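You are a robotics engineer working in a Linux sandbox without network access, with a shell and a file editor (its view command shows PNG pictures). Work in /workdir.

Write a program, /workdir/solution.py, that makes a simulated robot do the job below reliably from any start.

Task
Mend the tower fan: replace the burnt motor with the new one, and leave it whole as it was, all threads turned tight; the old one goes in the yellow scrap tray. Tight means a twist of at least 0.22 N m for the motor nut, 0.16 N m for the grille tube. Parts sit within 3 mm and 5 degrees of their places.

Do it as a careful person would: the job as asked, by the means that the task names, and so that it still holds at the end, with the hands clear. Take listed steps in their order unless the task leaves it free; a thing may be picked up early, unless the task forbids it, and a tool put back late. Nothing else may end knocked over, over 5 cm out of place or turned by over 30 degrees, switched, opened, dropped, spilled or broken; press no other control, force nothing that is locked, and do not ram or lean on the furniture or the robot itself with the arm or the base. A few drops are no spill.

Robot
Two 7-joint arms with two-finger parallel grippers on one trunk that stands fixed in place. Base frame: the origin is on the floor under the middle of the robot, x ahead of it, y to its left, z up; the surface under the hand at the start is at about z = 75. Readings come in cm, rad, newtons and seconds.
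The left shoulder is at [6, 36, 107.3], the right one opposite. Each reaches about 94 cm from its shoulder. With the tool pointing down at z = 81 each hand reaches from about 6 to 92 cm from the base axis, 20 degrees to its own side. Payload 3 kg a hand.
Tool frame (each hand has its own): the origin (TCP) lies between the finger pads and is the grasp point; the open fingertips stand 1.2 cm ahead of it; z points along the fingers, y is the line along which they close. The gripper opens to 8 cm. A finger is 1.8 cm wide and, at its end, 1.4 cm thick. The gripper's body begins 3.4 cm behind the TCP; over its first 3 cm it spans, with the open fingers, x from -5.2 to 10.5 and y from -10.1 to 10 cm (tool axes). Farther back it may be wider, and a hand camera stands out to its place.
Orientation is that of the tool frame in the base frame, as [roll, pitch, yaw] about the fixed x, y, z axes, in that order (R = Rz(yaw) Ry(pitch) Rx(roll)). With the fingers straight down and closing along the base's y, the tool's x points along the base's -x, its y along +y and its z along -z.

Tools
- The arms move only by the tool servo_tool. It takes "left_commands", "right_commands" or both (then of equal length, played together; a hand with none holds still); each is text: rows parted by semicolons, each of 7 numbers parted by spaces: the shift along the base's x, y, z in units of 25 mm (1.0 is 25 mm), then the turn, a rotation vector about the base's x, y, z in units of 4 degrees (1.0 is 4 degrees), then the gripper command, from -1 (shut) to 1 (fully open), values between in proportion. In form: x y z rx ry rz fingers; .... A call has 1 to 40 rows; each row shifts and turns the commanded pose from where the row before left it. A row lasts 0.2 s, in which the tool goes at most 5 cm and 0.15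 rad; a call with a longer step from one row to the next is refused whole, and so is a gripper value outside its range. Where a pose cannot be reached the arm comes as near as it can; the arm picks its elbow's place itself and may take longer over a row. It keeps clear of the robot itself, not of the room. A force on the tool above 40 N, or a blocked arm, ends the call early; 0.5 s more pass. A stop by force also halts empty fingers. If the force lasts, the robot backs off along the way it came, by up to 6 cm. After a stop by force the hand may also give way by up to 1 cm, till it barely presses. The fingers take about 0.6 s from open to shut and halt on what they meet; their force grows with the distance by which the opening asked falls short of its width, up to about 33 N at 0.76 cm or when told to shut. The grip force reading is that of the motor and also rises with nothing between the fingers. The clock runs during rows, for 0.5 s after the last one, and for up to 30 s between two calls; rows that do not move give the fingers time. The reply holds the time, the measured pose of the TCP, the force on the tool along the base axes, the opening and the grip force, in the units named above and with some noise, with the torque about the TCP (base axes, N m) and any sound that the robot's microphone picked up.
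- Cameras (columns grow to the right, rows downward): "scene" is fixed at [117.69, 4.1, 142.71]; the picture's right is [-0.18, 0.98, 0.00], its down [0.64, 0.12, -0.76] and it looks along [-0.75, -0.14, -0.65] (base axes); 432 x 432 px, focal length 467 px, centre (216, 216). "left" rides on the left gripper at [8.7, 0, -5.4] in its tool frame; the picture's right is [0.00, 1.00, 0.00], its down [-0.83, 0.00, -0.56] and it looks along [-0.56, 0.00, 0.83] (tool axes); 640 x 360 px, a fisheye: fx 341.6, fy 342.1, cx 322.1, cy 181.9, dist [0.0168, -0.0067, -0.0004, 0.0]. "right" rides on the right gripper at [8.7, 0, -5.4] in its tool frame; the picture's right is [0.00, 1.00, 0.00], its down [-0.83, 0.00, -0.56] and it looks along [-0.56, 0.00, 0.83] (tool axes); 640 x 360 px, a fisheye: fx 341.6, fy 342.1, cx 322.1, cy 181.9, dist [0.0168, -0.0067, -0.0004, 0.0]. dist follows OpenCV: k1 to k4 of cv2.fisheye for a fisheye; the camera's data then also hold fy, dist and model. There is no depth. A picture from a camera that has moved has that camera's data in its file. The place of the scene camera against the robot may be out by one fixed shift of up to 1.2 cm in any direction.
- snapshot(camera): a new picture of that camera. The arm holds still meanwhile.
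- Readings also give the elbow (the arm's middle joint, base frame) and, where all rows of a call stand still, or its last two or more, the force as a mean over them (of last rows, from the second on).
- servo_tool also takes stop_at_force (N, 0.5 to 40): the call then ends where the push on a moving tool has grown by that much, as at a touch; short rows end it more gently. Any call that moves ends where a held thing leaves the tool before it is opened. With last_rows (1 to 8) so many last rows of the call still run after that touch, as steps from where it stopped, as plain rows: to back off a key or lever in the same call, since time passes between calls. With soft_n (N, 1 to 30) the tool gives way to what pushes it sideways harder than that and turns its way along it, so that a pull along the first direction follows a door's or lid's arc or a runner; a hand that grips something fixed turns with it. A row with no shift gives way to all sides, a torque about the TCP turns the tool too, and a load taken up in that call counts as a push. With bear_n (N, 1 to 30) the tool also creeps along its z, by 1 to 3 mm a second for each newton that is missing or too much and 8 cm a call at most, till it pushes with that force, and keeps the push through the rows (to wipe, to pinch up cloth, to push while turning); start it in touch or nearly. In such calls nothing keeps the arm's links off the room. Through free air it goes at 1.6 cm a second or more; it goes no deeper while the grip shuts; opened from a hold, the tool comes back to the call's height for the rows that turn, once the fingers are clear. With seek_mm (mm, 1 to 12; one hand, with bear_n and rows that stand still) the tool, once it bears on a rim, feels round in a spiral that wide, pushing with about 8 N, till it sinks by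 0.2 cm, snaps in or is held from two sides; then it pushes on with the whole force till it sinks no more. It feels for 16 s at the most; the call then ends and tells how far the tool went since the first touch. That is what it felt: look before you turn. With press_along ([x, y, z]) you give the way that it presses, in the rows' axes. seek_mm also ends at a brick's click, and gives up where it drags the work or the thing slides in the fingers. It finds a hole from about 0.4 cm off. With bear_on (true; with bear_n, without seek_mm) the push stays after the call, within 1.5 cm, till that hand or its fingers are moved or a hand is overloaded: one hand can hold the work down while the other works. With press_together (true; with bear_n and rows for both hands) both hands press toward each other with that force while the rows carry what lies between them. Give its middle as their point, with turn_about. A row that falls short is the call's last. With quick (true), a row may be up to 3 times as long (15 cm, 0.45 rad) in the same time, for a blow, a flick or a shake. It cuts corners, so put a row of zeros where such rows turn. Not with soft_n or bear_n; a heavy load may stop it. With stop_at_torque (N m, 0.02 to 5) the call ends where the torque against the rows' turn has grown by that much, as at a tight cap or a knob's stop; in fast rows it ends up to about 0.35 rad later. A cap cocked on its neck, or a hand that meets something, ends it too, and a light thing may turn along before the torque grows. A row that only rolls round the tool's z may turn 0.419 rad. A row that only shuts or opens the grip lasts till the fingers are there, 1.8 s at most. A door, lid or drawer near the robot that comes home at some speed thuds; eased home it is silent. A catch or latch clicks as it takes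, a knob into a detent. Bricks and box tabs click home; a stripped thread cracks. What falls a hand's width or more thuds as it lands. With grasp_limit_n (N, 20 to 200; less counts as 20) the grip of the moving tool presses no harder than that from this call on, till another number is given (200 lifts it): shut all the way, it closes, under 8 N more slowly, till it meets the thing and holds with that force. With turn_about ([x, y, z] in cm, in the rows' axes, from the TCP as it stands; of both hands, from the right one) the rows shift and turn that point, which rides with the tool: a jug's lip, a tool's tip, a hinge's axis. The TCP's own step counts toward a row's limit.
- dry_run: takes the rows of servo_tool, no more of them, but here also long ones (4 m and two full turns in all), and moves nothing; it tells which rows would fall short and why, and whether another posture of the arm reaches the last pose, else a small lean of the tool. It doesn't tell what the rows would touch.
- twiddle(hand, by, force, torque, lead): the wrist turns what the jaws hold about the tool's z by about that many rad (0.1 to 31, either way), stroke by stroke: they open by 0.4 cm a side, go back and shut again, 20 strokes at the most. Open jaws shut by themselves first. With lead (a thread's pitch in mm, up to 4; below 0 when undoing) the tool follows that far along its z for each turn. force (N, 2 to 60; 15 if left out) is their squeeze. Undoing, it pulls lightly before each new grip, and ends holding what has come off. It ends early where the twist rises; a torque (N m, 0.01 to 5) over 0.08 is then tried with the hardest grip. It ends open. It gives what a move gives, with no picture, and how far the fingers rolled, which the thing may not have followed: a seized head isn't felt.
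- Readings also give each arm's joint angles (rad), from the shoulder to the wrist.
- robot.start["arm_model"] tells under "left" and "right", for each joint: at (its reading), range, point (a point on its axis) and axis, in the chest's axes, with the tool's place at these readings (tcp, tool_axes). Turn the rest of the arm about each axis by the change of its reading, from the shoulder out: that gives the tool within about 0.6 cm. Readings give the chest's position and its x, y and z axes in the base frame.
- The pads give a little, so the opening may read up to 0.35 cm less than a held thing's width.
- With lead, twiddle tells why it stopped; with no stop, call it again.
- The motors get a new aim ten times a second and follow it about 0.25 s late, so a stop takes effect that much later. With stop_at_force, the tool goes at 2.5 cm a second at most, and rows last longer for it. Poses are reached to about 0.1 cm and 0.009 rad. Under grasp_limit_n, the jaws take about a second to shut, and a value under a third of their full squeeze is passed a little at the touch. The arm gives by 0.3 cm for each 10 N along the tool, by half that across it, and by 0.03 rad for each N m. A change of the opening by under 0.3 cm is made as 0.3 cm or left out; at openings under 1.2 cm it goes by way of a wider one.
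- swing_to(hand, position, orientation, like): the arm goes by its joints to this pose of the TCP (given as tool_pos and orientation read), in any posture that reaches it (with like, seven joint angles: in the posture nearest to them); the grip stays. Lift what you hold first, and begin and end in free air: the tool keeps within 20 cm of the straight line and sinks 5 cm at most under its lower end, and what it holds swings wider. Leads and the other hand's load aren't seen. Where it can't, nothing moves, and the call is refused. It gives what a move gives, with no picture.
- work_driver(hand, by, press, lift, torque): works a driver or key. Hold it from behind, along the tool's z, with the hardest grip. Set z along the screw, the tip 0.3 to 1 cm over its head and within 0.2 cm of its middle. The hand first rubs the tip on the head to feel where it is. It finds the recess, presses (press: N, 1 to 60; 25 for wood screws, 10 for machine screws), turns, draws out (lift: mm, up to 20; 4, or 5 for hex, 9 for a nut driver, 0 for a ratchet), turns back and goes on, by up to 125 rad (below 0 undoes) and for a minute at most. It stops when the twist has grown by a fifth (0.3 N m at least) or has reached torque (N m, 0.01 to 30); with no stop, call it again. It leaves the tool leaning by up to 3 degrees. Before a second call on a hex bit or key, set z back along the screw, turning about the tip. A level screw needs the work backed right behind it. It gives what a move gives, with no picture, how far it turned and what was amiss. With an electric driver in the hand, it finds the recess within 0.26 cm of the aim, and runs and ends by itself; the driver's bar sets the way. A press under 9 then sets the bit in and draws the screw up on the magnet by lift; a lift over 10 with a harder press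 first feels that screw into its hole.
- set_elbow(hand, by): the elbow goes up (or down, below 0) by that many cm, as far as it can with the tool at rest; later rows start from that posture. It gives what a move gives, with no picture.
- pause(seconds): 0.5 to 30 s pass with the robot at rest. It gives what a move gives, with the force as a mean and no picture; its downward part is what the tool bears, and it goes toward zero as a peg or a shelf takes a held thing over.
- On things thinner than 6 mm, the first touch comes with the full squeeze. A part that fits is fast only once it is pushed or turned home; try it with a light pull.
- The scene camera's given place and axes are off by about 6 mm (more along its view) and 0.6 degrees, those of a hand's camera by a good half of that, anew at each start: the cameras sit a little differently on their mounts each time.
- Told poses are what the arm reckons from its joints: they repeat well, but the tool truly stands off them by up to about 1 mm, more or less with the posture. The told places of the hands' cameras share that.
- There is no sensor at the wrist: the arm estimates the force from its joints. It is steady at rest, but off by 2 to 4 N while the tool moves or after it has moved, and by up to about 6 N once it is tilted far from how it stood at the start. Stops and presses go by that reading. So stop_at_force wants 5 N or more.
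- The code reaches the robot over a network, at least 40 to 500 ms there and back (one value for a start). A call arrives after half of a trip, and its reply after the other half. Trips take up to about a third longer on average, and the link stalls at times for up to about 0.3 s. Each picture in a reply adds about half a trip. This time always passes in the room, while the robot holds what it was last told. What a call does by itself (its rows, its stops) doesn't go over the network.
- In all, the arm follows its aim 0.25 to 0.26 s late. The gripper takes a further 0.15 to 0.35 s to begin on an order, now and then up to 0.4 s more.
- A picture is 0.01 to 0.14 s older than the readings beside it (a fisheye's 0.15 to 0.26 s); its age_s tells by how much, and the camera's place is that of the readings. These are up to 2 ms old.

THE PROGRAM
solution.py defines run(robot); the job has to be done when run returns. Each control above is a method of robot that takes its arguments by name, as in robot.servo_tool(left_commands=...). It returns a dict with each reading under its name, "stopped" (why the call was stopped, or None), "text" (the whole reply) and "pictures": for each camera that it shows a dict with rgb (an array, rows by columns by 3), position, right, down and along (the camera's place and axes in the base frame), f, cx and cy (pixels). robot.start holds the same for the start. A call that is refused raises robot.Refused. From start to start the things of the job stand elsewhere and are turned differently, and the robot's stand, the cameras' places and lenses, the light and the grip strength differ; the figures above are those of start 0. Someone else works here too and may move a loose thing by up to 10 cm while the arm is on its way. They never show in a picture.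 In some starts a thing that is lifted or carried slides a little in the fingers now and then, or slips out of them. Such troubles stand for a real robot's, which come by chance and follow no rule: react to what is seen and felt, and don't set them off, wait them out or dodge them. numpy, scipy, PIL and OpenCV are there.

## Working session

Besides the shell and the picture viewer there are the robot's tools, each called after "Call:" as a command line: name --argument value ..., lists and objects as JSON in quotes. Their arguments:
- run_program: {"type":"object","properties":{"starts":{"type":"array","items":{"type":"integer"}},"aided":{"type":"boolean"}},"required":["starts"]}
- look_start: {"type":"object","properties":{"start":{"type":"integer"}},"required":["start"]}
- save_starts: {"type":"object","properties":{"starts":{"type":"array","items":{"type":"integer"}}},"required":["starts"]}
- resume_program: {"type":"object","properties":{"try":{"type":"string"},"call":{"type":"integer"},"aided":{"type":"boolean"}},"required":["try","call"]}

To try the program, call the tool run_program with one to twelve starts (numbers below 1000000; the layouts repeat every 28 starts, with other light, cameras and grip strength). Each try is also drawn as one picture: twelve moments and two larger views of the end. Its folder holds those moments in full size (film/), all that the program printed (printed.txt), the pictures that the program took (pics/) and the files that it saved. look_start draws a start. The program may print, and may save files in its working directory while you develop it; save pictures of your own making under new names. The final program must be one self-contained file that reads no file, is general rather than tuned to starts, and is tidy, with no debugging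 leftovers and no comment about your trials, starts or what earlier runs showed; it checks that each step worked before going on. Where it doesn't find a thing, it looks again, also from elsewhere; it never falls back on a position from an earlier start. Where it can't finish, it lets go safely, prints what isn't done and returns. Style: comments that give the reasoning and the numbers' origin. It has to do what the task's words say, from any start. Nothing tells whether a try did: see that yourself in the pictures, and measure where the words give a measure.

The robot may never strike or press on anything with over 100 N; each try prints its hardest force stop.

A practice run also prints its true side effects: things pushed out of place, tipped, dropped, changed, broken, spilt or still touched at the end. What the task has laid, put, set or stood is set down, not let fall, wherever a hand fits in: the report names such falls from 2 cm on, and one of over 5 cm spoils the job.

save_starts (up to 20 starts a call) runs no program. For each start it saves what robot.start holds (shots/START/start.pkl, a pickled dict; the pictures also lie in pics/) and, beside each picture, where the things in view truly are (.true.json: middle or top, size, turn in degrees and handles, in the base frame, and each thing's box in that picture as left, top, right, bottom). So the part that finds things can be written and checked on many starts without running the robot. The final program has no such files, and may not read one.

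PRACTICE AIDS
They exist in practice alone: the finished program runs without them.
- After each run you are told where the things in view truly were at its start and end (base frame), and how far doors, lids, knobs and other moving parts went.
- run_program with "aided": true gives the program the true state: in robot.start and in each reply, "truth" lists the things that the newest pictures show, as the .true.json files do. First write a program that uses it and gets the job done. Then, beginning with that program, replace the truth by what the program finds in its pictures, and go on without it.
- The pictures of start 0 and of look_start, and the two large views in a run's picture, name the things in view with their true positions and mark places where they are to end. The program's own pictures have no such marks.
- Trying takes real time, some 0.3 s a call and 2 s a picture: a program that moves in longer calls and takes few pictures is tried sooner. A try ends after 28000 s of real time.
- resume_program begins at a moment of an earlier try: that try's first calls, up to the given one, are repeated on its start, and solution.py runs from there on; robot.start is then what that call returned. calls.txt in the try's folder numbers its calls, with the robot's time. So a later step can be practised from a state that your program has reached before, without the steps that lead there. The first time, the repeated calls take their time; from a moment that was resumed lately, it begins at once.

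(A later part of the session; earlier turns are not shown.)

```bash
cd /workdir; cat src/00_head.py src/10_parts.py src/20_view.py
```

```text
"""Mend the tower fan.

From the bottom up the fan is: base, motor, sleeve, motor nut (threaded), blower drum and grille
tube (threaded).  The bearing plate and the top cap stay on the tube.  One hand takes the parts
off and stands them on the table, swaps the motors and builds the fan up again.  The base is
loose, so the hand presses it on the table while it turns a thread.

Everything is found with the hand cameras and looked at again just before it is touched, after
it is lifted and after it is let go.  Lengths are in cm, angles in degrees, forces in N.
"""
import re
from contextlib import suppress
from dataclasses import dataclass, field, replace
from functools import cached_property

import cv2
import numpy as np
from scipy.spatial.transform import Rotation

TABLE = 75.0                                # height of the table top, from the robot's description
UP = np.array([0.0, 0.0, 1.0])


class Unfinished(Exception):
    """The job cannot be taken any further."""


def unit(v):
    v = np.asarray(v, float)
    return v / np.linalg.norm(v, axis=-1, keepdims=True)


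def apart(a, b):
    """The level distance between points."""
    return np.linalg.norm(np.asarray(a)[..., :2] - np.asarray(b)[..., :2], axis=-1)


def frame_about(axis):
    """A rotation whose third column is the given axis."""
    x = unit(np.cross([0, 1, 0] if abs(axis[1]) < 0.9 else [1, 0, 0], axis))
    return np.column_stack([x, np.cross(axis, x), axis])


def ring_points(radius, height, angles):
    return np.stack(np.broadcast_arrays(radius * np.cos(angles), radius * np.sin(angles), height), -1)


def circle(count):
    return np.linspace(0, 2 * np.pi, count, endpoint=False)


def grid(*axes):
    return np.stack(np.meshgrid(*axes, indexing="ij"), -1).reshape(-1, len(axes)).astype(float)


def disc_points(centre, radius, step):
    """A level grid of points round a centre."""
    offsets = step * np.arange(-int(radius / step), int(radius / step) + 1)
    points = grid(offsets, offsets, [0])
    return centre + points[np.linalg.norm(points, axis=1) <= radius]


# ---------------------------------------------------------------- the parts

@dataclass(eq=False)
class Part:
    """A turned part.  Heights count along its axis from its underside."""
    name: str
    bodies: list                                    # convex pieces with a clear outline: (radius, height) rings
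    cores: list = field(default_factory=list)       # pieces without one: (radius, from, to)
    wall_marks: list = field(default_factory=list)  # rings where the side shows an edge
    lid_marks: list = field(default_factory=list)   # rings where an upper face does
    bands: list = field(default_factory=list)       # colours of the side: (colour, radius, from, to)
    lids: list = field(default_factory=list)        # colours of upper faces: (colour, radius, height)
    slots: tuple = (0, 0)                           # heights between which slots confuse its outline
    grip: float = 0.0                               # height of the TCP on the part for carrying it
    turning_grip: float = 0.0                       # and for turning it
    width: float = 0.0                              # what the gripper reads when it holds the part
    seat: float = 0.0                               # height of its underside in the fan, over the table
    pitch: float = 0.0                              # of its thread
    turns: float = 0.0                              # from where the thread takes to its seat
    twist: float = 0.0                              # N m that make it tight, as the task gives them

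    @cached_property
    def cylinders(self):
        return [(max(r for r, _ in body), body[0][1], body[-1][1]) for body in self.bodies] + self.cores

    @property
    def radius(self):
        return max(radius for radius, _, _ in self.cylinders)

    @property
    def height(self):
        return max(top for _, _, top in self.cylinders)

    @property
    def slide_room(self):
        """How far it can slide before its main body leaves the fingertips, which stand 1.2 cm ahead of the TCP."""
        return self.bodies[0][-1][1] - self.grip + 1.3

    def half_height(self, upward):
        """Half of its upright size when its axis has this upward share: 1 standing, 0 lying."""
        return self.height / 2 * abs(upward) + self.radius * np.sqrt(max(1 - upward ** 2, 0))

    def foot_over(self, spot, axis):
        """Its foot when it rests with this axis and its middle is over this spot on the ground."""
        return spot + self.half_height(axis[2]) * UP - self.height / 2 * axis

    def lowest(self, pose):
        """The point under its middle at the height of its lowest point."""
        return pose.at(self.height / 2) - self.half_height(pose.axis[2]) * UP

    @cached_property
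    def patches(self):
        """Sample points of each coloured face: colour, points and outward normals."""
        found = []
        for colour, radius, low, high in self.bands:
            points = np.vstack([ring_points(radius, z, circle(12)) for z in (low, high)])
            found.append((colour, points, unit(points * [1, 1, 0])))
        for colour, radius, height in self.lids:
            found.append((colour, ring_points(radius, height, circle(12)), np.tile(UP, (12, 1))))
        return found


# The profiles are measured on pictures of the parts, to about 0.05 cm.
BASE = Part("base", [[(5.19, 0.6), (5.18, 2.0), (4.95, 2.4)]], cores=[(3.3, 2.4, 3.2), (1.75, 2.4, 4.0)],
            lid_marks=[(2.9, 3.21)], bands=[("cream", 5.2, 1.0, 1.8)], lids=[("cream", 4.6, 2.6)])
SHAFT = [(0.37, 3.5), (0.37, 4.7)]
# The new motor's can mirrors the table and shows no outline below its green band.
NEW_MOTOR = Part("new motor", [[(1.21, 1.6), (1.21, 2.93)], SHAFT], cores=[(1.2, 0.0, 1.6)], lid_marks=[(1.21, 2.93)],
                 bands=[("green", 1.2, 1.85, 2.3), ("brass", 0.37, 3.9, 4.4)], lids=[("steel", 0.9, 2.93)],
                 grip=2.9, width=2.37, seat=2.6)
OLD_MOTOR = Part("burnt motor", [[(1.21, 0.0), (1.21, 2.93)], SHAFT], wall_marks=[(1.21, 1.6), (1.21, 2.55)],
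                 bands=[("soot", 1.2, 0.3, 1.2), ("red", 1.2, 1.85, 2.3)], lids=[("burnt", 0.9, 2.93)],
                 grip=2.9, width=2.37, seat=2.6)
SLEEVE = Part("motor sleeve", [[(1.65, 0.0), (1.65, 1.56)]], lid_marks=[(1.65, 1.56), (0.46, 1.56)],
              bands=[("orange", 1.65, 0.3, 1.2)], lids=[("orange", 1.35, 1.56)], grip=1.65, width=3.26, seat=4.3)
NUT = Part("motor nut", [[(2.21, 0.0), (2.21, 3.17)]], lid_marks=[(2.21, 3.17), (0.45, 3.17)],
           bands=[("grey", 2.2, 0.5, 2.6)], lids=[("grey", 1.8, 3.17)],
           grip=2.5, turning_grip=2.5, width=4.37, seat=3.0, pitch=0.2, turns=3.05, twist=0.22)
DRUM = Part("blower drum", [[(2.03, 0.0), (2.03, 8.6)]], cores=[(0.3, 8.6, 10.3)],
            wall_marks=[(2.03, 1.3), (2.03, 4.67), (2.03, 5.0)], lid_marks=[(2.03, 8.6)],
            bands=[("blue", 2.0, 0.6, 3.5), ("blue", 2.0, 5.5, 8.0)], lids=[("pale blue", 1.6, 8.6)],
            grip=7.6, width=4.0, seat=6.4)
# The cap spins on the tube at 0.1 to 0.2 N m, and the pads get past its rim only when the palm lies on it.
# So the turning grip aims 0.5 cm deeper than that and ends at the touch.  The tube is carried by its cap.
TUBE = Part("grille tube", [[(2.81, 0.0), (2.87, 12.33), (2.87, 15.05), (2.65, 15.3)]], wall_marks=[(2.87, 12.33)],
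            bands=[("cream", 2.8, 0.9, 2.0), ("cream", 2.8, 11.7, 12.0), ("dark", 2.87, 12.8, 14.6)],
            lids=[("dark", 2.2, 15.3)], slots=(3.0, 11.4),
            grip=13.8, turning_grip=11.35, width=5.66, seat=2.6, pitch=0.3, turns=2, twist=0.16)

# Colours as logarithms of red/green, blue/green and brightness, each less the table's value: that
# takes out the light and the camera's cast.  Middle and spread are measured on pictures.
COLOURS = {
    "table": ((0.02, -0.01, 0.0), (0.055, 0.04, 1.5)),
    "floor": ((0.06, -0.27, 0.0), (0.05, 0.04, 1.5)),
    "cream": ((0.27, -0.245, 0.3), (0.055, 0.05, 0.9)),
    "dark": ((0.19, -0.10, -0.6), (0.08, 0.055, 0.55)),
    "grey": ((0.165, -0.165, -0.1), (0.06, 0.05, 0.9)),
    "steel": ((0.22, -0.17, 0.3), (0.08, 0.08, 0.7)),
    "blue": ((-0.42, 0.42, -0.9), (0.3, 0.18, 1.4)),
    "pale blue": ((-0.12, 0.27, -0.35), (0.15, 0.11, 0.9)),
    "green": ((-0.7, -0.6, -0.75), (0.45, 0.3, 1.2)),
    "brass": ((0.38, -1.10, -0.6), (0.17, 0.55, 1.0)),
    "burnt": ((0.56, -0.65, -1.2), (0.15, 0.55, 0.65)),
    "soot": ((0.6, -1.05, -1.55), (0.35, 1.0, 0.6)),
    "red": ((1.0, -0.95, -1.1), (0.32, 0.95, 0.7)),
    "orange": ((0.8, -0.85, -0.3), (0.18, 0.5, 1.0)),
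    "yellow": ((0.52, -1.6, -0.3), (0.12, 0.62, 1.1)),
}

TRAY_HALF = np.array([7.5, 5.5])            # the tray's half length and half width
TRAY_HEIGHT, TRAY_WALL, TRAY_FLOOR = 3.5, 0.6, 0.4


@dataclass
class Pose:
    """Where a part is: the middle of its underside, and its axis."""
    foot: np.ndarray
    axis: np.ndarray = field(default_factory=UP.copy)

    @cached_property
    def frame(self):
        return frame_about(self.axis)

    @property
    def fallen(self):
        return self.axis[2] < 0.7

    @property
    def heading(self):
        return np.degrees(np.arctan2(self.axis[1], self.axis[0]))

    def at(self, height):
        return self.foot + height * self.axis

    def place(self, local):
        return self.foot + local @ self.frame.T

    def local(self, points):
        return (points - self.foot) @ self.frame

    def nudged(self, change, axes, pivot):
        """The pose after a shift (change[:3]) and a turn about the pivot (change[3:]) along these axes."""
        spin = Rotation.from_rotvec(axes @ change[3:], degrees=True).as_matrix()
        return Pose(pivot + spin @ (self.foot - pivot) + axes @ change[:3], spin @ self.axis)


# ---------------------------------------------------------------- pictures

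# The hand camera's place and axes (right, down, along) in the tool frame, as its pictures tell them.
CAMERA_POS = np.array([8.66, 0, -5.41])
CAMERA_AXES = np.array([[0, 1, 0], [-0.8268, 0, -0.5625], [-0.5625, 0, 0.8268]])
# A finger's corners in the tool frame; y counts outward from the pad's face.
FINGER = np.array([(x, y, z) for x in (-0.9, 0, 0.9) for y, z in
                   [(0, 1.2), (1.4, 1.2), (0, -1.0), (1.55, -0.6), (2.5, -2.0), (1.6, -3.4), (3.4, -3.4)]])


def finger_points(opening, side, swell=0.0):
    points = FINGER + swell * np.sign(FINGER - [0, 1, -0.8])
    return (points + [0, opening / 2, 0]) * [1, side, 1]


def log_colours(rgb):
    logs = np.log(cv2.GaussianBlur(rgb.astype(np.float32), (0, 0), 1.0) + 3)
    return np.stack([logs[..., 0] - logs[..., 1], logs[..., 2] - logs[..., 1], logs.mean(-1)], -1)


def table_colour(rgb):
    """The colour of the table in a picture from high up, where it is the one large blue thing."""
    colours = log_colours(rgb)
    blueness = colours[..., 1] - colours[..., 0]
    return np.median(colours[blueness > np.percentile(blueness, 85) - 0.15], axis=0)


class View:
    """A hand camera's picture, with the place of the camera and of the tool that carries it."""

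    def __init__(self, pic, opening, white, mount_error):
        self.pic = pic
        self.height, self.width = pic["rgb"].shape[:2]
        self.told_axes = Rotation.from_matrix([pic["right"], pic["down"], pic["along"]]).as_matrix()
        self.tool_rot = self.told_axes.T @ CAMERA_AXES
        self.tool_pos = pic["position"] - self.tool_rot @ CAMERA_POS
        self.remount(mount_error)
        self.colours = log_colours(pic["rgb"]) - white
        self.likenesses = {}
        # Edges are measured on the square root of the brightness, so that dark parts count too.
        self.smooth = cv2.GaussianBlur(np.sqrt(pic["rgb"].astype(np.float32) + 4), (0, 0), 0.8)
        self.usable = np.zeros((self.height, self.width), np.uint8)
        self.usable[3:-3, 3:-3] = 1
        for side in (-1, 1):
            corners = self.project(self.tool_pos + finger_points(opening, side, 0.2) @ self.tool_rot.T)
            cv2.fillConvexPoly(self.usable, cv2.convexHull(corners.round().astype(np.int32)), 0)

    def remount(self, error):
        """Allow for a camera that sits off its told place by a shift and a turn (tool axes)."""
        self.eye = self.pic["position"] + self.tool_rot @ error[:3]
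        self.axes = self.told_axes @ Rotation.from_rotvec(self.tool_rot @ error[3:], degrees=True).as_matrix().T

    def project(self, points):
        """Pixels of points in the base frame (OpenCV's fisheye model)."""
        c = (points - self.eye) @ self.axes.T
        rho = np.hypot(c[..., 0], c[..., 1]) + 1e-9
        theta = np.minimum(np.arctan2(rho, c[..., 2]), 1.5)
        t2, k = theta * theta, self.pic["dist"]
        scale = theta * (1 + t2 * (k[0] + t2 * (k[1] + t2 * (k[2] + t2 * k[3])))) / rho
        return np.stack([self.pic["cx"] + self.pic["f"] * scale * c[..., 0],
                         self.pic["cy"] + self.pic["fy"] * scale * c[..., 1]], -1)

    def sample(self, colour, points):
        """How like the colour the picture is at these points (0 to 1), and whether it shows them."""
        if colour not in self.likenesses:
            middle, spread = np.float32(COLOURS[colour])
            self.likenesses[colour] = 1 / (1 + ((((self.colours - middle) / spread) ** 2).sum(-1) / 2.5) ** 3)
        rows, columns = self.indices(points)
        return self.likenesses[colour][rows, columns], self.usable[rows, columns] > 0

    def shows(self, points):
        return self.usable[self.indices(points)] > 0

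    def indices(self, points):
        """Rows and columns of points; what is out of the picture lands on its unusable border."""
        pixels = self.project(points) + 0.5
        return (np.clip(pixels[..., 1], 0, self.height - 1).astype(int),
                np.clip(pixels[..., 0], 0, self.width - 1).astype(int))

    def find_edges(self, pixels, normals, reach):
        """The clearest edge within reach pixels along each normal: its offset and strength."""
        steps = np.arange(-reach - 1, reach + 1.01, 0.5)
        at = (pixels[:, None] + steps[:, None] * normals[:, None]).astype(np.float32)
        along = np.float32(normals[:, None, ::-1] * [1, -1])
        colours = sum(cv2.remap(self.smooth, at + k * along, None, cv2.INTER_CUBIC,
                                borderMode=cv2.BORDER_REPLICATE) for k in (-1, 0, 1)) / 3
        slope = np.linalg.norm(colours[:, 2:] - colours[:, :-2], axis=2)
        before, mid, after, steps = slope[:, :-2], slope[:, 1:-1], slope[:, 2:], steps[2:-2]
        peaks = np.where((mid >= before) & (mid >= after), mid, 0)
        best = np.argmax(peaks * np.exp(-0.5 * (steps / reach) ** 2), axis=1)
        b, m, a, strength = (x[np.arange(len(best)), best] for x in (before, mid, after, peaks))
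        fraction = np.clip((a - b) / np.maximum(2 * (2 * m - a - b), 1e-6), -0.5, 0.5)
        return steps[best] + 0.5 * fraction, strength
```

```bash
cd /workdir; cat src/25_fit.py src/30_arm.py
```

```text
# ---------------------------------------------------------------- parts in pictures

def hidden_by(cylinders, points, eye, margin):
    """Which points the eye cannot see for the cylinders (all in the part's own axes)."""
    way = eye - points
    a = (way[..., :2] ** 2).sum(-1) + 1e-9
    b = (way[..., :2] * points[..., :2]).sum(-1)
    rise = np.where(np.abs(way[..., 2]) < 1e-9, 1e-9, way[..., 2])
    hidden = np.zeros(a.shape, bool)
    for radius, low, high in cylinders:
        square = b * b - a * ((points[..., :2] ** 2).sum(-1) - (radius + margin) ** 2)
        root = np.sqrt(np.maximum(square, 0))
        t0, t1 = (low - margin - points[..., 2]) / rise, (high + margin - points[..., 2]) / rise
        enter = np.maximum(np.maximum((-b - root) / a, np.minimum(t0, t1)), 0)
        leave = np.minimum(np.minimum((-b + root) / a, np.maximum(t0, t1)), 1)
        hidden |= (square > 0) & (enter < leave)
    return hidden


def in_sight(view, points, others):
    """Which points are in the picture and not behind one of the other parts."""
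    seen = view.shows(points)
    for part, pose in others.items():
        seen &= ~hidden_by(part.cylinders, pose.local(points), pose.local(view.eye), 0.1)
    return seen


def outline(rings, eye, spacing):
    """Points along a convex body's outline as the eye sees it, and the outline's direction there."""
    points = np.vstack([ring_points(r, z, circle(96)) for r, z in rings])
    seen = (points - eye) @ frame_about(unit(unit(points - eye).mean(0)))
    flat = seen[:, :2] / np.maximum(seen[:, 2:], 0.1)
    order = cv2.convexHull(flat.astype(np.float32), returnPoints=False).ravel()
    order = np.append(order, order[0])
    run = np.append(0, np.cumsum(np.linalg.norm(np.diff(flat[order], axis=0), axis=1)))
    stops = np.arange(0, run[-1], spacing)
    here, ahead = (np.column_stack([np.interp(s, run, c) for c in points[order].T])
                   for s in (stops, (stops + 0.2 * spacing) % run[-1]))
    return here, unit(ahead - here + 1e-9)


def visible_edges(view, part, pose, others):
    """The part's edges that the picture should show: points and directions in its own axes."""
    eye, cylinders = pose.local(view.eye), part.cylinders
    spacing = 4 / view.pic["f"]                     # one point every four pixels
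    pieces = []
    for i, rings in enumerate(part.bodies):
        points, ways = outline(rings, eye, spacing)
        rest = [c for c in cylinders[:i] + cylinders[i + 1:] if c[2] > cylinders[i][1]]
        pieces.append((points, ways, ~hidden_by(rest, points, eye, 0.08)))
    for mark in part.wall_marks + part.lid_marks:
        angles = circle(int(2 * np.pi * mark[0] / (spacing * np.linalg.norm(eye - [0, 0, mark[1]]))) + 6)
        points = ring_points(*mark, angles)
        facing = ring_points(1, 0, angles) if mark in part.wall_marks else UP
        seen = ((unit(eye - points) * facing).sum(1) > 0.2) & ~hidden_by(cylinders, points + 0.12 * facing, eye, 0)
        pieces.append((points, ring_points(1, 0, angles + np.pi / 2), seen))
    points, ways, seen = (np.concatenate(p) for p in zip(*pieces))
    seen &= (points[:, 2] <= part.slots[0]) | (points[:, 2] >= part.slots[1])
    seen &= in_sight(view, pose.place(points), others)
    return points[seen], ways[seen]


class EdgeMatch:
    """The edges of a part at some pose, each paired with the clearest edge near it in the picture."""

    def __init__(self, view, part, pose, others, reach):
        self.points, ways = visible_edges(view, part, pose, others)
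        world = pose.place(self.points)
        pixels = view.project(world)
        along = unit(view.project(pose.place(self.points + 0.02 * ways)) - pixels + 1e-9)
        self.normals = along[:, ::-1] * [1, -1]
        offsets, strength = view.find_edges(pixels, self.normals, reach) if len(pixels) else np.zeros((2, 0))
        self.targets = pixels + offsets[:, None] * self.normals
        self.weights = np.clip((strength - 0.1) / 0.4, 0, 1)     # grain stays under 0.1, outlines pass 0.5
        # Blades, ribs and lobes keep a true edge up to 0.07 cm off the turned profile.
        near = np.abs(offsets) < np.maximum(1.3, 0.07 * view.pic["f"] / np.linalg.norm(world - view.eye, axis=1))
        self.support = (self.weights * near).sum() / max(len(pixels), 20)

    def errors(self, view, pose):
        return self.weights * ((view.project(pose.place(self.points)) - self.targets) * self.normals).sum(1)


def fit_edges(scene, slack, reach):
    """The numbers x for which the parts of scene(x) lie best on the pictures' edges.

    scene(x) lists (view, part, pose, others); slack tells how far each number is likely to be from 0.
    """
    slack = np.asarray(slack, float)
    moves = np.diag(slack)[slack > 0]
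    amounts = np.zeros(len(moves))
    for span in (reach, 0.7 * reach, 0.4 * reach, 3, 2):
        span = max(round(span), 2)
        matches = [EdgeMatch(*item, span) for item in scene(amounts @ moves)]

        def errors(a):
            return np.concatenate([m.errors(item[0], item[2]) for m, item in zip(matches, scene(a @ moves))])

        now = errors(amounts)
        slopes = np.column_stack([(errors(amounts + step) - now) / 1e-3 for step in 1e-3 * np.eye(len(moves))])
        change = np.zeros(len(moves))
        for _ in range(6):
            # Far misses count less.  Neighbouring points err alike, so each counts as 2 px unsure.
            weights = 0.25 / (1 + ((now + slopes @ change) / max(0.7, span / 4)) ** 2)
            change = np.linalg.solve(slopes.T @ (slopes * weights[:, None]) + np.eye(len(moves)),
                                     -slopes.T @ (weights * now) - amounts)
        amounts += change
    return amounts @ moves


def colour_score(view, part, feet, axis, others, ground=None):
    """How well the picture's colours agree with the part standing at each of these feet (0 to 1)."""
    frame = frame_about(axis)
    eyes = ((view.eye - feet) @ frame)[:, None]
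    total = weight = 0
    for colour, points, normals in part.patches:
        world = feet[:, None] + points @ frame.T
        seen = ((unit(eyes - points) * normals).sum(-1) > 0.2) & in_sight(view, world, others)
        seen &= ~hidden_by(part.cylinders, points + 0.25 * normals, eyes, 0)
        count = seen.sum(1)
        share = np.minimum(count / 3, 1)
        total = total + share * (view.sample(colour, world)[0] * seen).sum(1) / np.maximum(count, 1)
        weight = weight + share
    score = total / np.maximum(weight, 0.5 * len(part.patches))
    if ground is None:
        return score
    # The ground must show all round the part: that tells it from the drawings on the leaflet.
    rim = np.vstack([ring_points(part.radius + 0.6, z, circle(12)) for z in (0, part.height)]) @ frame.T
    world = feet[:, None] + rim
    world[..., 2] = feet[:, None, 2] + min(rim[:, 2].min() + 0.6, 0)
    local = (world - feet[:, None]) @ frame
    seen = in_sight(view, world, others) & ~hidden_by(part.cylinders, local, eyes, 0.2)
    around = (view.sample(ground, world)[0] * seen).sum(1) / np.maximum(seen.sum(1), 6)
    return score * np.minimum(around / 0.7, 1)


@dataclass
class Sighting:
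    pose: Pose
    edges: float                                    # the share of its edges that the picture shows
    colours: float

    @property
    def score(self):
        return self.edges * self.colours

    @property
    def sure(self):
        return self.edges > 0.5 and self.colours > 0.4 and self.score > 0.33


def measure(view, part, guess, others, slack, axes=np.eye(3), pivot=None, miss=0.5):
    """Fit the part's edges, from a guess that misses by up to so many cm.  The slack is as for Pose.nudged."""
    pivot = guess.foot if pivot is None else pivot
    reach = np.clip(miss * view.pic["f"] / np.linalg.norm(view.eye - guess.at(part.height / 2)), 4, 16)
    change = fit_edges(lambda x: [(view, part, guess.nudged(x, axes, pivot), others)], slack, reach)
    pose = guess.nudged(change, axes, pivot)
    return Sighting(pose, EdgeMatch(view, part, pose, others, 2).support,
                    colour_score(view, part, pose.foot[None], pose.axis, others)[0])


def best_sighting(sightings):
    """The best of the sure sightings, or None."""
    return max((s for s in sightings if s and s.sure), key=lambda s: s.score, default=None)


STANDING, LYING = [UP], list(ring_points(1, 0, circle(24)))


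def search(view, part, centre, radius, others, ground="table", axes=STANDING):
    """Look for the part within the radius of the centre: on the centre's height, with one of these axes."""
    step = min(part.radius / 2.5, 1.0)
    spots = disc_points(centre, radius, step)
    if axes is LYING:
        middles = spots + part.radius * UP
        likeness = np.max([view.sample(colour, middles)[0] for colour, *_ in part.bands], axis=0)
        spots = spots[view.shows(middles) & (likeness > 0.2)]
    else:
        spots = spots[view.shows(spots) | view.shows(spots + part.height * UP)]

    def rate(places, axis):
        return colour_score(view, part, part.foot_over(places, axis), axis, others, ground)

    scores, sightings = np.array([rate(spots, axis) for axis in axes]), []
    slack = (0.7, 0.7, 0, 0, 0, 10 * (axes is LYING))
    while len(sightings) < 2 + len(axes) and scores.max(initial=0) > 0.25:
        which, where = np.unravel_index(np.argmax(scores), scores.shape)
        axis, near = axes[which], disc_points(spots[where], 2.5 * step, step / 3)
        fine = rate(near, axis)
        guess = Pose(part.foot_over(near[fine >= 0.93 * fine.max()].mean(0), axis), axis)
        sightings.append(measure(view, part, guess, others, slack, pivot=guess.at(part.height / 2)))
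        scores[which, apart(spots, spots[where]) < part.radius + 1] = 0
        scores[scores < 0.7 * fine.max()] = 0
    return best_sighting(sightings)


# ---------------------------------------------------------------- the arms

DOWN = np.diag([-1.0, 1.0, -1.0])           # the tool's axes with the fingers straight down
# From the arm model: the wrist joint lies this far back from the TCP and this far off the tool's
# axis.  It gets 71.9 cm from the shoulder at the most, and is kept just short of that.
WRIST_BACK, WRIST_OFF, STRETCH = 20.7, 8.8, 71.2
# The last joint turns 164 degrees either way from a middle that lies 45 degrees to one side.
ROLL_MIDDLE, ROLL_SPAN = {"left": -45, "right": 45}, 140
GIVE = 0.065                                # a press takes the aim so many cm under the tool for each N (measured)
ROW_SHIFT, ROW_TURN = 2.5, 4.0              # the units of servo_tool's rows


class Mishap(Exception):
    """A step went otherwise than planned; it is begun again from a new look."""


@dataclass
class Tool:
    """A pose of the tool.  Its closing direction stays level; a lean over 0 raises the camera's side."""
    pos: np.ndarray
    yaw: float
    lean: float = 0.0

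    @cached_property
    def rot(self):
        yaw, lean = Rotation.from_rotvec([[0, 0, self.yaw], [0, self.lean, 0]], degrees=True).as_matrix()
        return yaw @ DOWN @ lean

    def at_height(self, z):
        return Tool(np.append(self.pos[:2], z), self.yaw, self.lean)

    def raised(self, dz):
        return self.at_height(self.pos[2] + dz)

    def toward(self, other, share):
        return Tool(*(a + share * (b - a) for a, b in
                      [(self.pos, other.pos), (self.yaw, other.yaw), (self.lean, other.lean)]))


def tool_for(hold, foot, yaw):
    """The tool pose at which a part, held at this pose in the tool frame, stands upright on this foot."""
    lean = np.degrees(np.arctan2(hold.axis[0], -hold.axis[2]))
    return Tool(foot - Tool(foot, yaw, lean).rot @ hold.foot, yaw, lean)


def stood_back(tool):
    """A hand that leans its camera down looks farther out; from this pose it sees what is under the tool."""
    return replace(tool, pos=tool.pos - 0.5 * min(tool.lean, 0) * unit(tool.rot[:, 0] * [1, 1, 0]))


class Arm:
    """One arm with its gripper and its camera."""

    def __init__(self, robot, side):
        self.robot, self.side, self.reply = robot, side, robot.start
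        self.shoulder = robot.start["chest position"] + np.array(robot.start["arm_model"][side]["point"][0])
        self.asked_opening = min(self.opening, 8.0)
        self.white = table_colour(robot.start["pictures"][side]["rgb"])
        self.mount_error, self.calibrated = np.zeros(6), False
        self.sag = 0.0                              # how far a press has left its aim under the tool
        self.sounds = []                            # a pop is the cap coming off, a snap is its going home

    def reading(self, name):
        return np.array(self.reply[f"{self.side}_{name}"], float)

    @property
    def pos(self):
        return self.reading("tool_pos")

    @property
    def rot(self):
        return Rotation.from_euler("xyz", self.reading("orientation")).as_matrix()

    @property
    def opening(self):
        return float(self.reading("grip_width"))

    @property
    def tool(self):
        rot = self.rot
        return self.unwound(Tool(self.pos, *np.degrees(np.arctan2([-rot[0, 1], rot[2, 0]], [rot[1, 1], -rot[2, 2]]))))

    def outward(self, pos):
        return unit((pos - self.shoulder) * [1, 1, 0])

    def heading(self, pos):
        way = self.outward(pos)
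        return np.degrees(np.arctan2(way[1], way[0]))

    def middle_yaw(self, pos):
        return self.heading(pos) + ROLL_MIDDLE[self.side]

    def unwound(self, tool):
        """The same pose, with its yaw counted the way the wrist gets there."""
        middle = self.middle_yaw(tool.pos)
        return Tool(tool.pos, middle + (tool.yaw - middle + 180) % 360 - 180, tool.lean)

    def wrist(self, tool):
        along, outward = tool.rot[:, 2], self.outward(tool.pos)
        return tool.pos - WRIST_BACK * along - WRIST_OFF * unit(outward - (outward @ along) * along)

    def spare_reach(self, tool):
        return STRETCH - np.linalg.norm(self.wrist(tool) - self.shoulder)

    def drawn_in(self, tool):
        """The pose, brought nearer to the shoulder if it is out of reach."""
        while self.spare_reach(tool) < 0:
            tool = replace(tool, pos=tool.pos + (self.spare_reach(tool) - 0.02) * self.outward(tool.pos))
        return tool

    def between(self, start, end, share):
        """A pose on the way from start to end.  The way bends in where a turning, leaning hand would not reach."""
        return end if share > 0.9999 else self.drawn_in(start.toward(end, share))

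    def view(self, reply):
        return View(reply["pictures"][self.side], self.opening, self.white, self.mount_error)

    def play(self, steps, rests, **options):
        """Run rows of a shift and a rotation vector each; tells whether something stopped them."""
        if steps and self.sag and "bear_n" not in options:
            steps, self.sag = [np.append(self.sag * UP, np.zeros(3))] + steps, 0.0
        rows = [np.append(step[:3] / ROW_SHIFT, step[3:] / ROW_TURN) for step in steps] + [np.zeros(6)] * rests
        texts = [" ".join(f"{v:.5f}" for v in [*row, self.asked_opening / 4 - 1]) for row in rows]
        for first in range(0, len(texts), 40):
            self.reply = self.robot.servo_tool(**{f"{self.side}_commands": ";".join(texts[first:first + 40])}, **options)
            if "bear_n" in options:
                self.sag = GIVE * options["bear_n"]
            self.sounds += re.findall(r"\b(?:pop|snap)\b", self.reply["text"])
            if self.reply["stopped"]:
                if "left the tool" in self.reply["stopped"]:
                    raise Mishap("it slipped out of the fingers")
                return True
        return False

    def go(self, *stops, step=3.5):
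        """Through free air from pose to pose, easing in and out of each."""
        here, rot, steps = self.tool, self.rot, []
        for stop in map(self.unwound, stops):
            swing = np.hypot(stop.yaw - here.yaw, stop.lean - here.lean)
            count = int(max(np.linalg.norm(stop.pos - here.pos) / step, swing / 7.5) * 1.3) + 1
            pace = np.minimum(1, 0.4 * np.minimum(np.arange(count) + 1, count - np.arange(count)))
            pos = here.pos
            for share in np.cumsum(pace) / pace.sum():
                tool = self.between(here, stop, share)
                turn = Rotation.from_matrix(tool.rot @ rot.T).as_rotvec(degrees=True)
                pieces = int(max(np.linalg.norm(tool.pos - pos) / 4.5, np.linalg.norm(turn) / 8.2)) + 1
                steps += [np.append(tool.pos - pos, turn) / pieces] * pieces
                pos, rot = tool.pos, tool.rot
            here = stop
        if self.play(steps, 2):
            raise Mishap("the arm was stopped: " + self.reply["stopped"])
        if np.linalg.norm(self.pos - here.pos) > 1:
            raise Mishap("the arm fell short of its goal")

    def shift(self, by, step=0.5, **options):
        count = int(np.linalg.norm(by) / step) + 1
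        return self.play([np.append(by, [0, 0, 0]) / count] * count, 1, **options)

    def lower_to(self, z, step=0.5, force=8):
        """Go straight down; tells whether the tool met something."""
        return self.shift((z - self.pos[2]) * UP, step, stop_at_force=force)

    def spin(self, angle, step, rests=0, **options):
        count = int(abs(angle) / step) + 1
        return self.play([np.append([0, 0, 0], angle * UP) / count] * count, rests, **options)

    def set_opening(self, opening):
        self.asked_opening = min(opening, 8.0)
        self.play([], 1)
```

```bash
cd /workdir; cat src/40_room.py src/50_look.py
```

```text
# ---------------------------------------------------------------- the room

def hand_body():
    """Balls (centre in the tool frame, radius) that fill the hand behind its fingers.

    The spans are those of the robot's description; the camera and the box across from it are narrow.
    """
    points = np.vstack([grid(np.linspace(-2.6, 2.6, 5), np.linspace(-10.1, 10.1, 17), [-3.4, -6, -9]),
                        grid([-5.2, -3.9], np.linspace(-3, 3, 5), [-3.4, -6.5, -10]),
                        grid(np.linspace(3.9, 10.5, 6), np.linspace(-2, 2, 4), [-3.4, -8])])
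    return np.vstack([np.column_stack([points, np.zeros(len(points))]), grid([0], [0], [-12, -16, -20], [5.5])])


HAND_BODY = hand_body()
PLAY = 1.8                                  # the fingers open this much wider than the part
MAP_CORNER, MAP_SIZE = np.array([10, -80]), (120, 161)      # 1 cm cells over all that the arms reach


def arm_balls(arm, tool, opening):
    """Centres and radii of the balls that fill the fingers, the hand and the wrist."""
    fingers = np.vstack([finger_points(opening, side) for side in (-1, 1)])
    centres = tool.pos + np.vstack([fingers, HAND_BODY[:, :3]]) @ tool.rot.T
    forearm = arm.wrist(tool) + np.outer([0, 8, 16], unit(0.4 * UP - arm.outward(tool.pos)))
    return np.vstack([centres, forearm]), np.concatenate([np.zeros(len(fingers)), HAND_BODY[:, 3], [7, 6, 6]])


def box_distance(beyond):
    """Signed distance to a box, from how far a point lies beyond its faces on each axis."""
    return np.linalg.norm(np.maximum(beyond, 0), axis=-1) + np.minimum(beyond.max(-1), 0)


def part_distance(part, pose, points):
    local = pose.local(points)
    out, z = np.hypot(local[:, 0], local[:, 1]), local[:, 2]
    # Pins count as 1 cm in radius, lest they pass between the points that stand for the hand.
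    return np.min([box_distance(np.column_stack([out - max(radius, 1.0), np.maximum(low - z, z - high)]))
                   for radius, low, high in part.cylinders], axis=0)


@dataclass
class Tray:
    centre: np.ndarray                              # on the table
    axes: np.ndarray                                # columns: long way, short way, up

    def place(self, local):
        return self.centre + local @ self.axes.T

    def beyond_rim(self, points):
        return box_distance(np.abs((points - self.centre) @ self.axes)[..., :2] - TRAY_HALF)

    def wall_distance(self, points):
        """Distance to its walls, which count as thicker than they are for the same reason as pins."""
        aside = np.abs(self.beyond_rim(points) + TRAY_WALL / 2) - TRAY_WALL
        return box_distance(np.column_stack([aside, points[:, 2] - TABLE - TRAY_HEIGHT]))

    def is_gone(self, view, others):
        """Whether the picture shows a good part of the place of its rim, and the rim is not there."""
        rim = grid(np.linspace(-1, 1, 9), np.linspace(-1, 1, 7))
        rim = rim[np.abs(rim).max(1) == 1] * (TRAY_HALF - 0.7)
        rim = self.place(np.column_stack([rim, np.full(len(rim), TRAY_HEIGHT - 0.3)]))
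        seen = in_sight(view, rim, others)
        return seen.sum() > 10 and view.sample("yellow", rim)[0][seen].mean() < 0.75


def search_tray(view):
    """The tray, if the picture shows enough of it: its footprint is yellow at its foot and at its rim."""
    step = 0.5
    cells = grid(*(c + np.arange(0, n, step) for c, n in zip(MAP_CORNER, MAP_SIZE)), [TABLE])
    yellow = np.ones(len(cells), bool)
    for height in (0.3, TRAY_HEIGHT):
        likeness, shown = view.sample("yellow", cells + height * UP)
        yellow &= shown & (likeness > 0.4)
    mask = yellow.reshape(int(MAP_SIZE[0] / step), -1).astype(np.uint8)
    mask = cv2.morphologyEx(cv2.morphologyEx(mask, cv2.MORPH_OPEN, np.ones((2, 2))), cv2.MORPH_DILATE, np.ones((9, 9)))
    labels = cv2.connectedComponents(mask)[1].ravel()
    yellow &= labels > 0
    if yellow.sum() * step ** 2 < 60:               # about a third of its footprint
        return None
    yellow &= labels == np.bincount(labels[yellow]).argmax()
    centre, size, angle = cv2.minAreaRect(cells[yellow, :2].astype(np.float32))
    if np.abs(np.sort(size)[::-1] - 2 * TRAY_HALF).max() > 1.5:
        return None
    angle += 90 * (size[0] < size[1])
    return Tray(np.append(centre, TABLE), Rotation.from_euler("z", angle, degrees=True).as_matrix())


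class Room:
    """What is known of the table and of the things on it."""

    def __init__(self):
        self.loose = {}                             # the poses of the parts that stand by themselves
        self.stack = [OLD_MOTOR, SLEEVE, NUT, DRUM, TUBE]       # the parts on the base, from the bottom up
        self.tray = None
        self.cells = grid(*(c + np.arange(n) for c, n in zip(MAP_CORNER, MAP_SIZE)), [TABLE])
        self.table = np.zeros(len(self.cells), bool)            # where the table top has been seen
        self.air = self.table.copy()                            # where it or the floor has: no wall, no leaflet
        self.margins, self.barred = {}, []

    def pose(self, part):
        return Pose(self.loose[BASE].foot + part.seat * UP) if part in self.stack else self.loose[part]

    def place_of(self, part):
        if part in self.stack:
            return "fan"
        return "tray" if self.tray and self.tray.beyond_rim(self.loose[part].foot) < 0 else "table"

    def remove(self, part):
        self.loose.pop(part, None)
        self.stack = [other for other in self.stack if other is not part]

    def put(self, part, pose=None):
        """Note that the part is at this pose, or else on top of the fan."""
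        self.remove(part)
        if pose is None:
            self.stack.append(part)
        else:
            self.loose[part] = pose

    def fits_on_top(self, part):
        """Whether the part is the one that belongs on top of what is on the base now."""
        order = {OLD_MOTOR: 0, NEW_MOTOR: 0, SLEEVE: 1, NUT: 2, DRUM: 3, TUBE: 4}
        return BASE in self.loose and order.get(part) == sum(other is not part for other in self.stack)

    def top(self, *without):
        """The height of the fan's highest point."""
        return TABLE + max([BASE.height] + [p.seat + p.height for p in self.stack if p not in without])

    def bar(self, spot):
        """Note that something unknown is at this spot."""
        self.barred.append(spot)

    def things(self, *without):
        parts = list(self.loose) + (self.stack if BASE in self.loose and BASE not in without else [])
        return {part: self.pose(part) for part in parts if part not in without}

    def shape(self, part):
        """The base counts with all that is on it."""
        if part is not BASE:
            return part
        extra = [(radius, p.seat + low, p.seat + high) for p in self.stack for radius, low, high in p.cylinders]
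        return replace(BASE, cores=BASE.cores + extra)

    def take_in(self, view):
        """Extend the map by a picture; the place under a known thing is table too."""
        near = apart(self.cells, view.eye) < 2.0 * (view.eye[2] - TABLE)
        for colour, layer in (("table", self.table), ("floor", self.air)):
            likeness, shown = view.sample(colour, self.cells)
            layer |= near & shown & (likeness > 0.7)
        for part, pose in self.loose.items():
            self.table |= apart(self.cells, pose.foot) < part.radius + 2
        if self.tray:
            self.table |= self.tray.beyond_rim(self.cells) < 2
        self.air |= self.table
        self.margins = {}

    def margin(self, layer, points):
        """How far the points lie inside the "table" or the "air" part of the map; below 0 outside."""
        if layer not in self.margins:
            mask = cv2.medianBlur(getattr(self, layer).reshape(MAP_SIZE).astype(np.uint8), 5)
            mask = cv2.morphologyEx(mask, cv2.MORPH_CLOSE, np.ones((5, 5)))
            inside, outside = (cv2.distanceTransform(m, cv2.DIST_L2, 5) for m in (mask, 1 - mask))
            self.margins[layer] = inside - outside
        index = np.clip(np.round(points[..., :2] - MAP_CORNER).astype(int), 0, np.subtract(MAP_SIZE, 1))
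        return self.margins[layer][index[..., 0], index[..., 1]]

    def gaps(self, centres, radii, *without):
        """The least distance of these balls from each thing."""
        distances = [part_distance(part, pose, centres) for part, pose in self.things(*without).items()]
        distances += [self.tray.wall_distance(centres)] if self.tray else []
        return np.array([(d - radii).min() for d in distances] + [np.inf])

    def elbow_room(self, points):
        """How far the points keep from the leaflet and the walls.  The leaflet leans back, so height helps."""
        return (self.margin("air", points) + 0.2 * (points[:, 2] - TABLE)).min()

    def crowding(self, arm, tool, part):
        """How cramped the hand is round the part: 0 in the open, infinite if it is out of reach or hits."""
        if arm.spare_reach(tool) < 0 or abs(arm.unwound(tool).yaw - arm.middle_yaw(tool.pos)) > ROLL_SPAN:
            return np.inf
        centres, radii = arm_balls(arm, tool, part.width + PLAY)
        gaps = self.gaps(centres, radii, part)
        if gaps.min() < 0.1 or (centres[:, 2] - radii).min() < TABLE - 0.3:
            return np.inf
        return (np.maximum(2.5 - np.append(gaps, self.elbow_room(centres[radii == 0])), 0) ** 2).sum()

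    def spots(self, part, start, size):
        """Costs and places for a part that needs this radius: best are those out of the way and near the start."""
        cells = self.cells[(self.cells[:, :2] % 2 == 0).all(1)]
        cells = cells[self.margin("table", cells) > size + 2]
        shortfalls = [0.7 * (8 - self.margin("table", cells)), 0.7 * (12 - self.margin("air", cells))]
        free = np.ones(len(cells), bool)
        for other, pose in self.loose.items():
            if other is not part:
                gap = part_distance(other, pose, cells + 1.5 * UP) - size
                # The hand's body passes over low things, but needs room beside tall ones.
                shortfalls.append((9 if max(part.height, other.height) > 6 else 5) - gap)
                free &= gap > 2
        gap = self.tray.beyond_rim(cells) - size
        shortfalls.append((7 if part.height > 6 else 5) - gap)
        free &= gap > 2
        for spot in self.barred:
            free &= apart(cells, spot) > size + 6
        costs = (np.maximum(shortfalls, 0) ** 2).sum(0) + 0.1 * apart(cells, start)
        return sorted(zip(costs[free], cells[free]), key=lambda option: option[0])


# ---------------------------------------------------------------- looking

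IN_FAN = (0.04, 0.04, 0.5, 0, 0, 0)         # slack of a part on the fan's axis
IN_HAND = (0.15, 0.03, 0.2, 0, 1, 0)        # and of one between the pads, in tool axes
CLEAR = 1.6                                 # what is carried keeps this far from other things
LOOKOUT = TABLE + 31                        # the height for looking around: over the leaflet, which is 26.5 high


class Bench:
    """The two arms, of which one at a time is out over the table, and what they have seen."""

    def __init__(self, robot):
        self.robot, self.room = robot, Room()
        self.arms = [Arm(robot, side) for side in ("left", "right")]
        self.arm = None                             # the arm that is out
        self.held = self.hold = None                # the part in its fingers, and its pose in the tool frame
        self.slid = 0.0                             # how far that part may have slid down since it was gripped

    def nearer_arm(self, point):
        return min(self.arms, key=lambda arm: apart(arm.shoulder, point))

    def use(self, arm):
        """Draw the other arm back toward its shoulder, out of this one's way."""
        if arm is not self.arm:
            self.arm = next(other for other in self.arms if other is not arm)
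            self.withdraw()
            self.arm = arm

    def withdraw(self):
        rest = self.arm.shoulder * [1, 0.83, 1] + [36, 0, 7]
        self.travel(Tool(rest, self.arm.heading(rest)))

    def held_pose(self, tool):
        return Pose(tool.pos + tool.rot @ self.hold.foot - self.slid * UP, tool.rot @ self.hold.axis)

    def way_is_clear(self, start, end):
        """Whether the hand and what it holds pass all things, and the leaflet, on the straight way."""
        count = int(max(apart(start.pos, end.pos) / 1.5, abs(start.yaw - end.yaw) / 8, abs(start.lean - end.lean) / 8))
        inside = []
        for share in np.linspace(0, 1, count + 2):
            tool = self.arm.between(start, end, share)
            centres, radii = arm_balls(self.arm, tool, self.arm.opening)
            if self.held:
                rings = [ring_points(r * self.held.radius, z * self.held.height, circle(14))
                         for r, z in [(0, 0), (0.5, 0), (1, 0), (1, 0.33), (1, 0.67), (1, 1)]]
                centres = np.vstack([centres, self.held_pose(tool).place(np.vstack(rings))])
                radii = np.append(radii, np.zeros(len(centres) - len(radii)))
            if min(self.room.gaps(centres, radii).min(), centres[:, 2].min() - TABLE) < CLEAR - 0.2:
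                return False
            inside.append(self.room.elbow_room(centres[radii == 0]))
        return min(inside) > min(inside[0], inside[-1], 0) - 1.5

    def cruise_height(self, goal):
        """The lowest height at which the way to the goal is clear."""
        here, goal = self.arm.tool, self.arm.unwound(goal)
        height = max(here.pos[2], goal.pos[2])
        while height < LOOKOUT and not self.way_is_clear(here.at_height(height), goal.at_height(height)):
            height += 1
        return height

    def travel(self, goal):
        """Up, across and down to the goal."""
        arm, height = self.arm, self.cruise_height(goal)
        corners = [arm.drawn_in(end.at_height(max(min(height, LOOKOUT + 1), end.pos[2]))) for end in (arm.tool, goal)]
        arm.go(*[corner for corner, end in zip(corners, (arm.tool, goal)) if corner.pos[2] > end.pos[2] + 0.2], goal,
               step=2.5 if self.held else 4)

    def hiding(self, *without):
        """The things that may hide a part from the camera."""
        things = self.room.things(*without)
        if self.held and self.held not in without:
            things[self.held] = self.held_pose(self.arm.tool)
        return things

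    def look(self):
        """A new picture; what it shows of the table and of things that were moved is taken in."""
        view, room = self.arm.view(self.robot.snapshot(camera=self.arm.side)), self.room
        if room.tray is None or room.tray.is_gone(view, self.hiding()):
            room.tray = search_tray(view) or room.tray
        for part, pose in list(room.loose.items()):
            if (room.place_of(part) == "table" and not pose.fallen and view.shows(pose.at(part.height / 2))
                    and colour_score(view, room.shape(part), pose.foot[None], UP, self.hiding(part), "table")[0] < 0.2):
                self.pick_out(view, part, pose.foot, 12)
        room.take_in(view)
        return view

    def pick_out(self, view, part, around, radius, ways=(STANDING,)):
        """Search a picture for a part that is on the table in one of these ways; tells whether it is there."""
        others, centre = self.hiding(part), np.append(around[:2], TABLE)
        seen = best_sighting(search(view, self.room.shape(part), centre, radius, others, "table", way) for way in ways)
        if not seen or seen.score < 0.4 or any(apart(seen.pose.foot, pose.foot) < 0.7 * other.radius
                                                for other, pose in others.items() if pose.foot[2] < TABLE + 1):
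            return False
        self.room.put(part, seen.pose)
        return True

    def sight_in_fan(self, view, part):
        """The part on the fan's axis, at its seat or somewhat over it; None if it is not there."""
        room = self.room
        seat = room.loose[BASE].foot + part.seat * UP
        return best_sighting(measure(view, part, Pose(seat + lift * UP), self.hiding(part), IN_FAN, miss=0.25)
                             for lift in (0, 0.5, 1.0, 1.5))

    def sight(self, view, part):
        """Measure the part near where it is thought to be; its pose, or None if it is not there."""
        room = self.room
        if part in room.stack:
            seen = self.sight(view, BASE) and self.sight_in_fan(view, part)
            return seen and seen.pose
        pose, ground = room.loose[part], "yellow" if room.place_of(part) == "tray" else "table"
        seen = search(view, room.shape(part), part.lowest(pose), 1.5, self.hiding(part), ground,
                      LYING if pose.fallen else STANDING)
        if seen:
            room.loose[part] = seen.pose
        return seen and seen.pose

    def lookouts(self, around):
        """Pictures of this place from several sides, and then of the table round it."""
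        ring = around + ring_points(22, 0, circle(6))
        for point in [around, *ring[self.room.margin("table", ring) > 5]]:
            for back, roll in [(10, 0), (4, 90), (4, -90)][:3 if point is around else 1]:
                pos = np.append(point[:2], LOOKOUT) - back * self.arm.outward(point)
                self.travel(self.arm.drawn_in(Tool(pos, self.arm.heading(point) + roll)))
                yield self.look()

    def find(self, part, around):
        """Search for a part that is not where it was thought to be."""
        room, ways = self.room, (STANDING,) if part is BASE else (STANDING, LYING)
        for view in self.lookouts(around):
            if part is not BASE and BASE in room.loose and not self.sight(view, BASE):
                self.pick_out(view, BASE, room.loose[BASE].foot, 15)
            if room.fits_on_top(part) and self.sight_in_fan(view, part):
                return room.put(part)
            if self.pick_out(view, part, around, 45, ways):
                return None
            seen = room.tray and best_sighting(search(view, part, room.tray.centre + TRAY_FLOOR * UP, 7,
                                                      self.hiding(part), "yellow", way) for way in ways)
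            if seen:
                return room.put(part, seen.pose)
        raise Unfinished(f"the {part.name} is nowhere to be seen")

    def confirm(self, part):
        """Look at the part from here and give its pose; if it is not there, find it and begin again."""
        room = self.room
        if part in room.stack and self.arm.tool.lean < -5:
            self.arm.go(stood_back(self.arm.tool), step=2)
        view = self.look()
        pose = self.sight(view, part)
        if pose is None:
            missing = BASE if part in room.stack and not self.sight(view, BASE) else part
            self.find(missing, room.pose(missing).foot)
            raise Mishap(f"the {missing.name} was not where it was expected")
        return pose

    def find_tray(self, around):
        for view in self.lookouts(around):
            tray = search_tray(view)
            if tray:
                self.room.tray = tray
                return
        raise Unfinished("the scrap tray is nowhere to be seen")

    def calibrate(self, part):
        """Find how the camera sits on the hand, from pictures of one part taken from four sides."""
        arm, room = self.arm, self.room
        shape, views, feet = room.shape(part), [], []
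        for roll, height in [(135, 15), (45, 7), (-45, 15), (-135, 7)]:
            foot = room.loose[part].foot
            self.travel(arm.drawn_in(Tool(foot + (shape.height + height) * UP, arm.middle_yaw(foot) + roll)))
            views.append(self.look())
            if not self.pick_out(views[-1], part, room.loose[part].foot, 4):
                self.find(part, foot)
                raise Mishap(f"the {part.name} was not where it was expected")
            feet.append(room.loose[part].foot)
        # A shifted camera sees the part off its place by that shift, which turns with the hand.
        terms = np.vstack([np.hstack([np.eye(2), -view.tool_rot[:2, :2]]) for view in views])
        x, y, *shift = np.linalg.lstsq(terms, np.ravel([foot[:2] for foot in feet]), rcond=None)[0]
        error, foot, others = np.append(shift, np.zeros(4)), np.array([x, y, TABLE]), room.things(part)

        def scene(change):
            pose, items = Pose(foot + [*change[6:8], 0]), []
            for view in views:
                view.remount(error + change[:6])
                items.append((view, shape, pose, others))
                if part is BASE and TUBE in room.stack:
                    items.append((view, TUBE, Pose(pose.foot + [*change[8:], TUBE.seat]), {**others, BASE: pose}))
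            return items

        # The slack is the error that the robot's description gives for a camera's place and axes.
        change = fit_edges(scene, [0.3] * 3 + [0.3] * 3 + [0.5, 0.5, 0.05, 0.05], 9)
        if min(EdgeMatch(*item, 2).support for item in scene(change) if item[1] is shape) < 0.6:
            raise Mishap(f"the pictures of the {part.name} do not agree")
        arm.mount_error, arm.calibrated = error + change[:6], True
        room.loose[part] = Pose(foot + [*change[6:8], 0])

    def sight_slide(self, view):
        """How far the held part has slid down in the fingers: 0 unless the picture clearly tells otherwise."""
        part, rot = self.held, view.tool_rot
        foot, axis = view.tool_pos + rot @ self.hold.foot, rot @ self.hold.axis
        kept, *slid = (measure(view, part, Pose(foot - slide * UP, axis), {}, IN_HAND, rot, view.tool_pos, miss=0.3)
                       for slide in np.arange(0, part.slide_room, 0.4))
        best = best_sighting(slid)
        return foot[2] - best.pose.foot[2] if best and best.score > kept.score + 0.15 else 0.0
```

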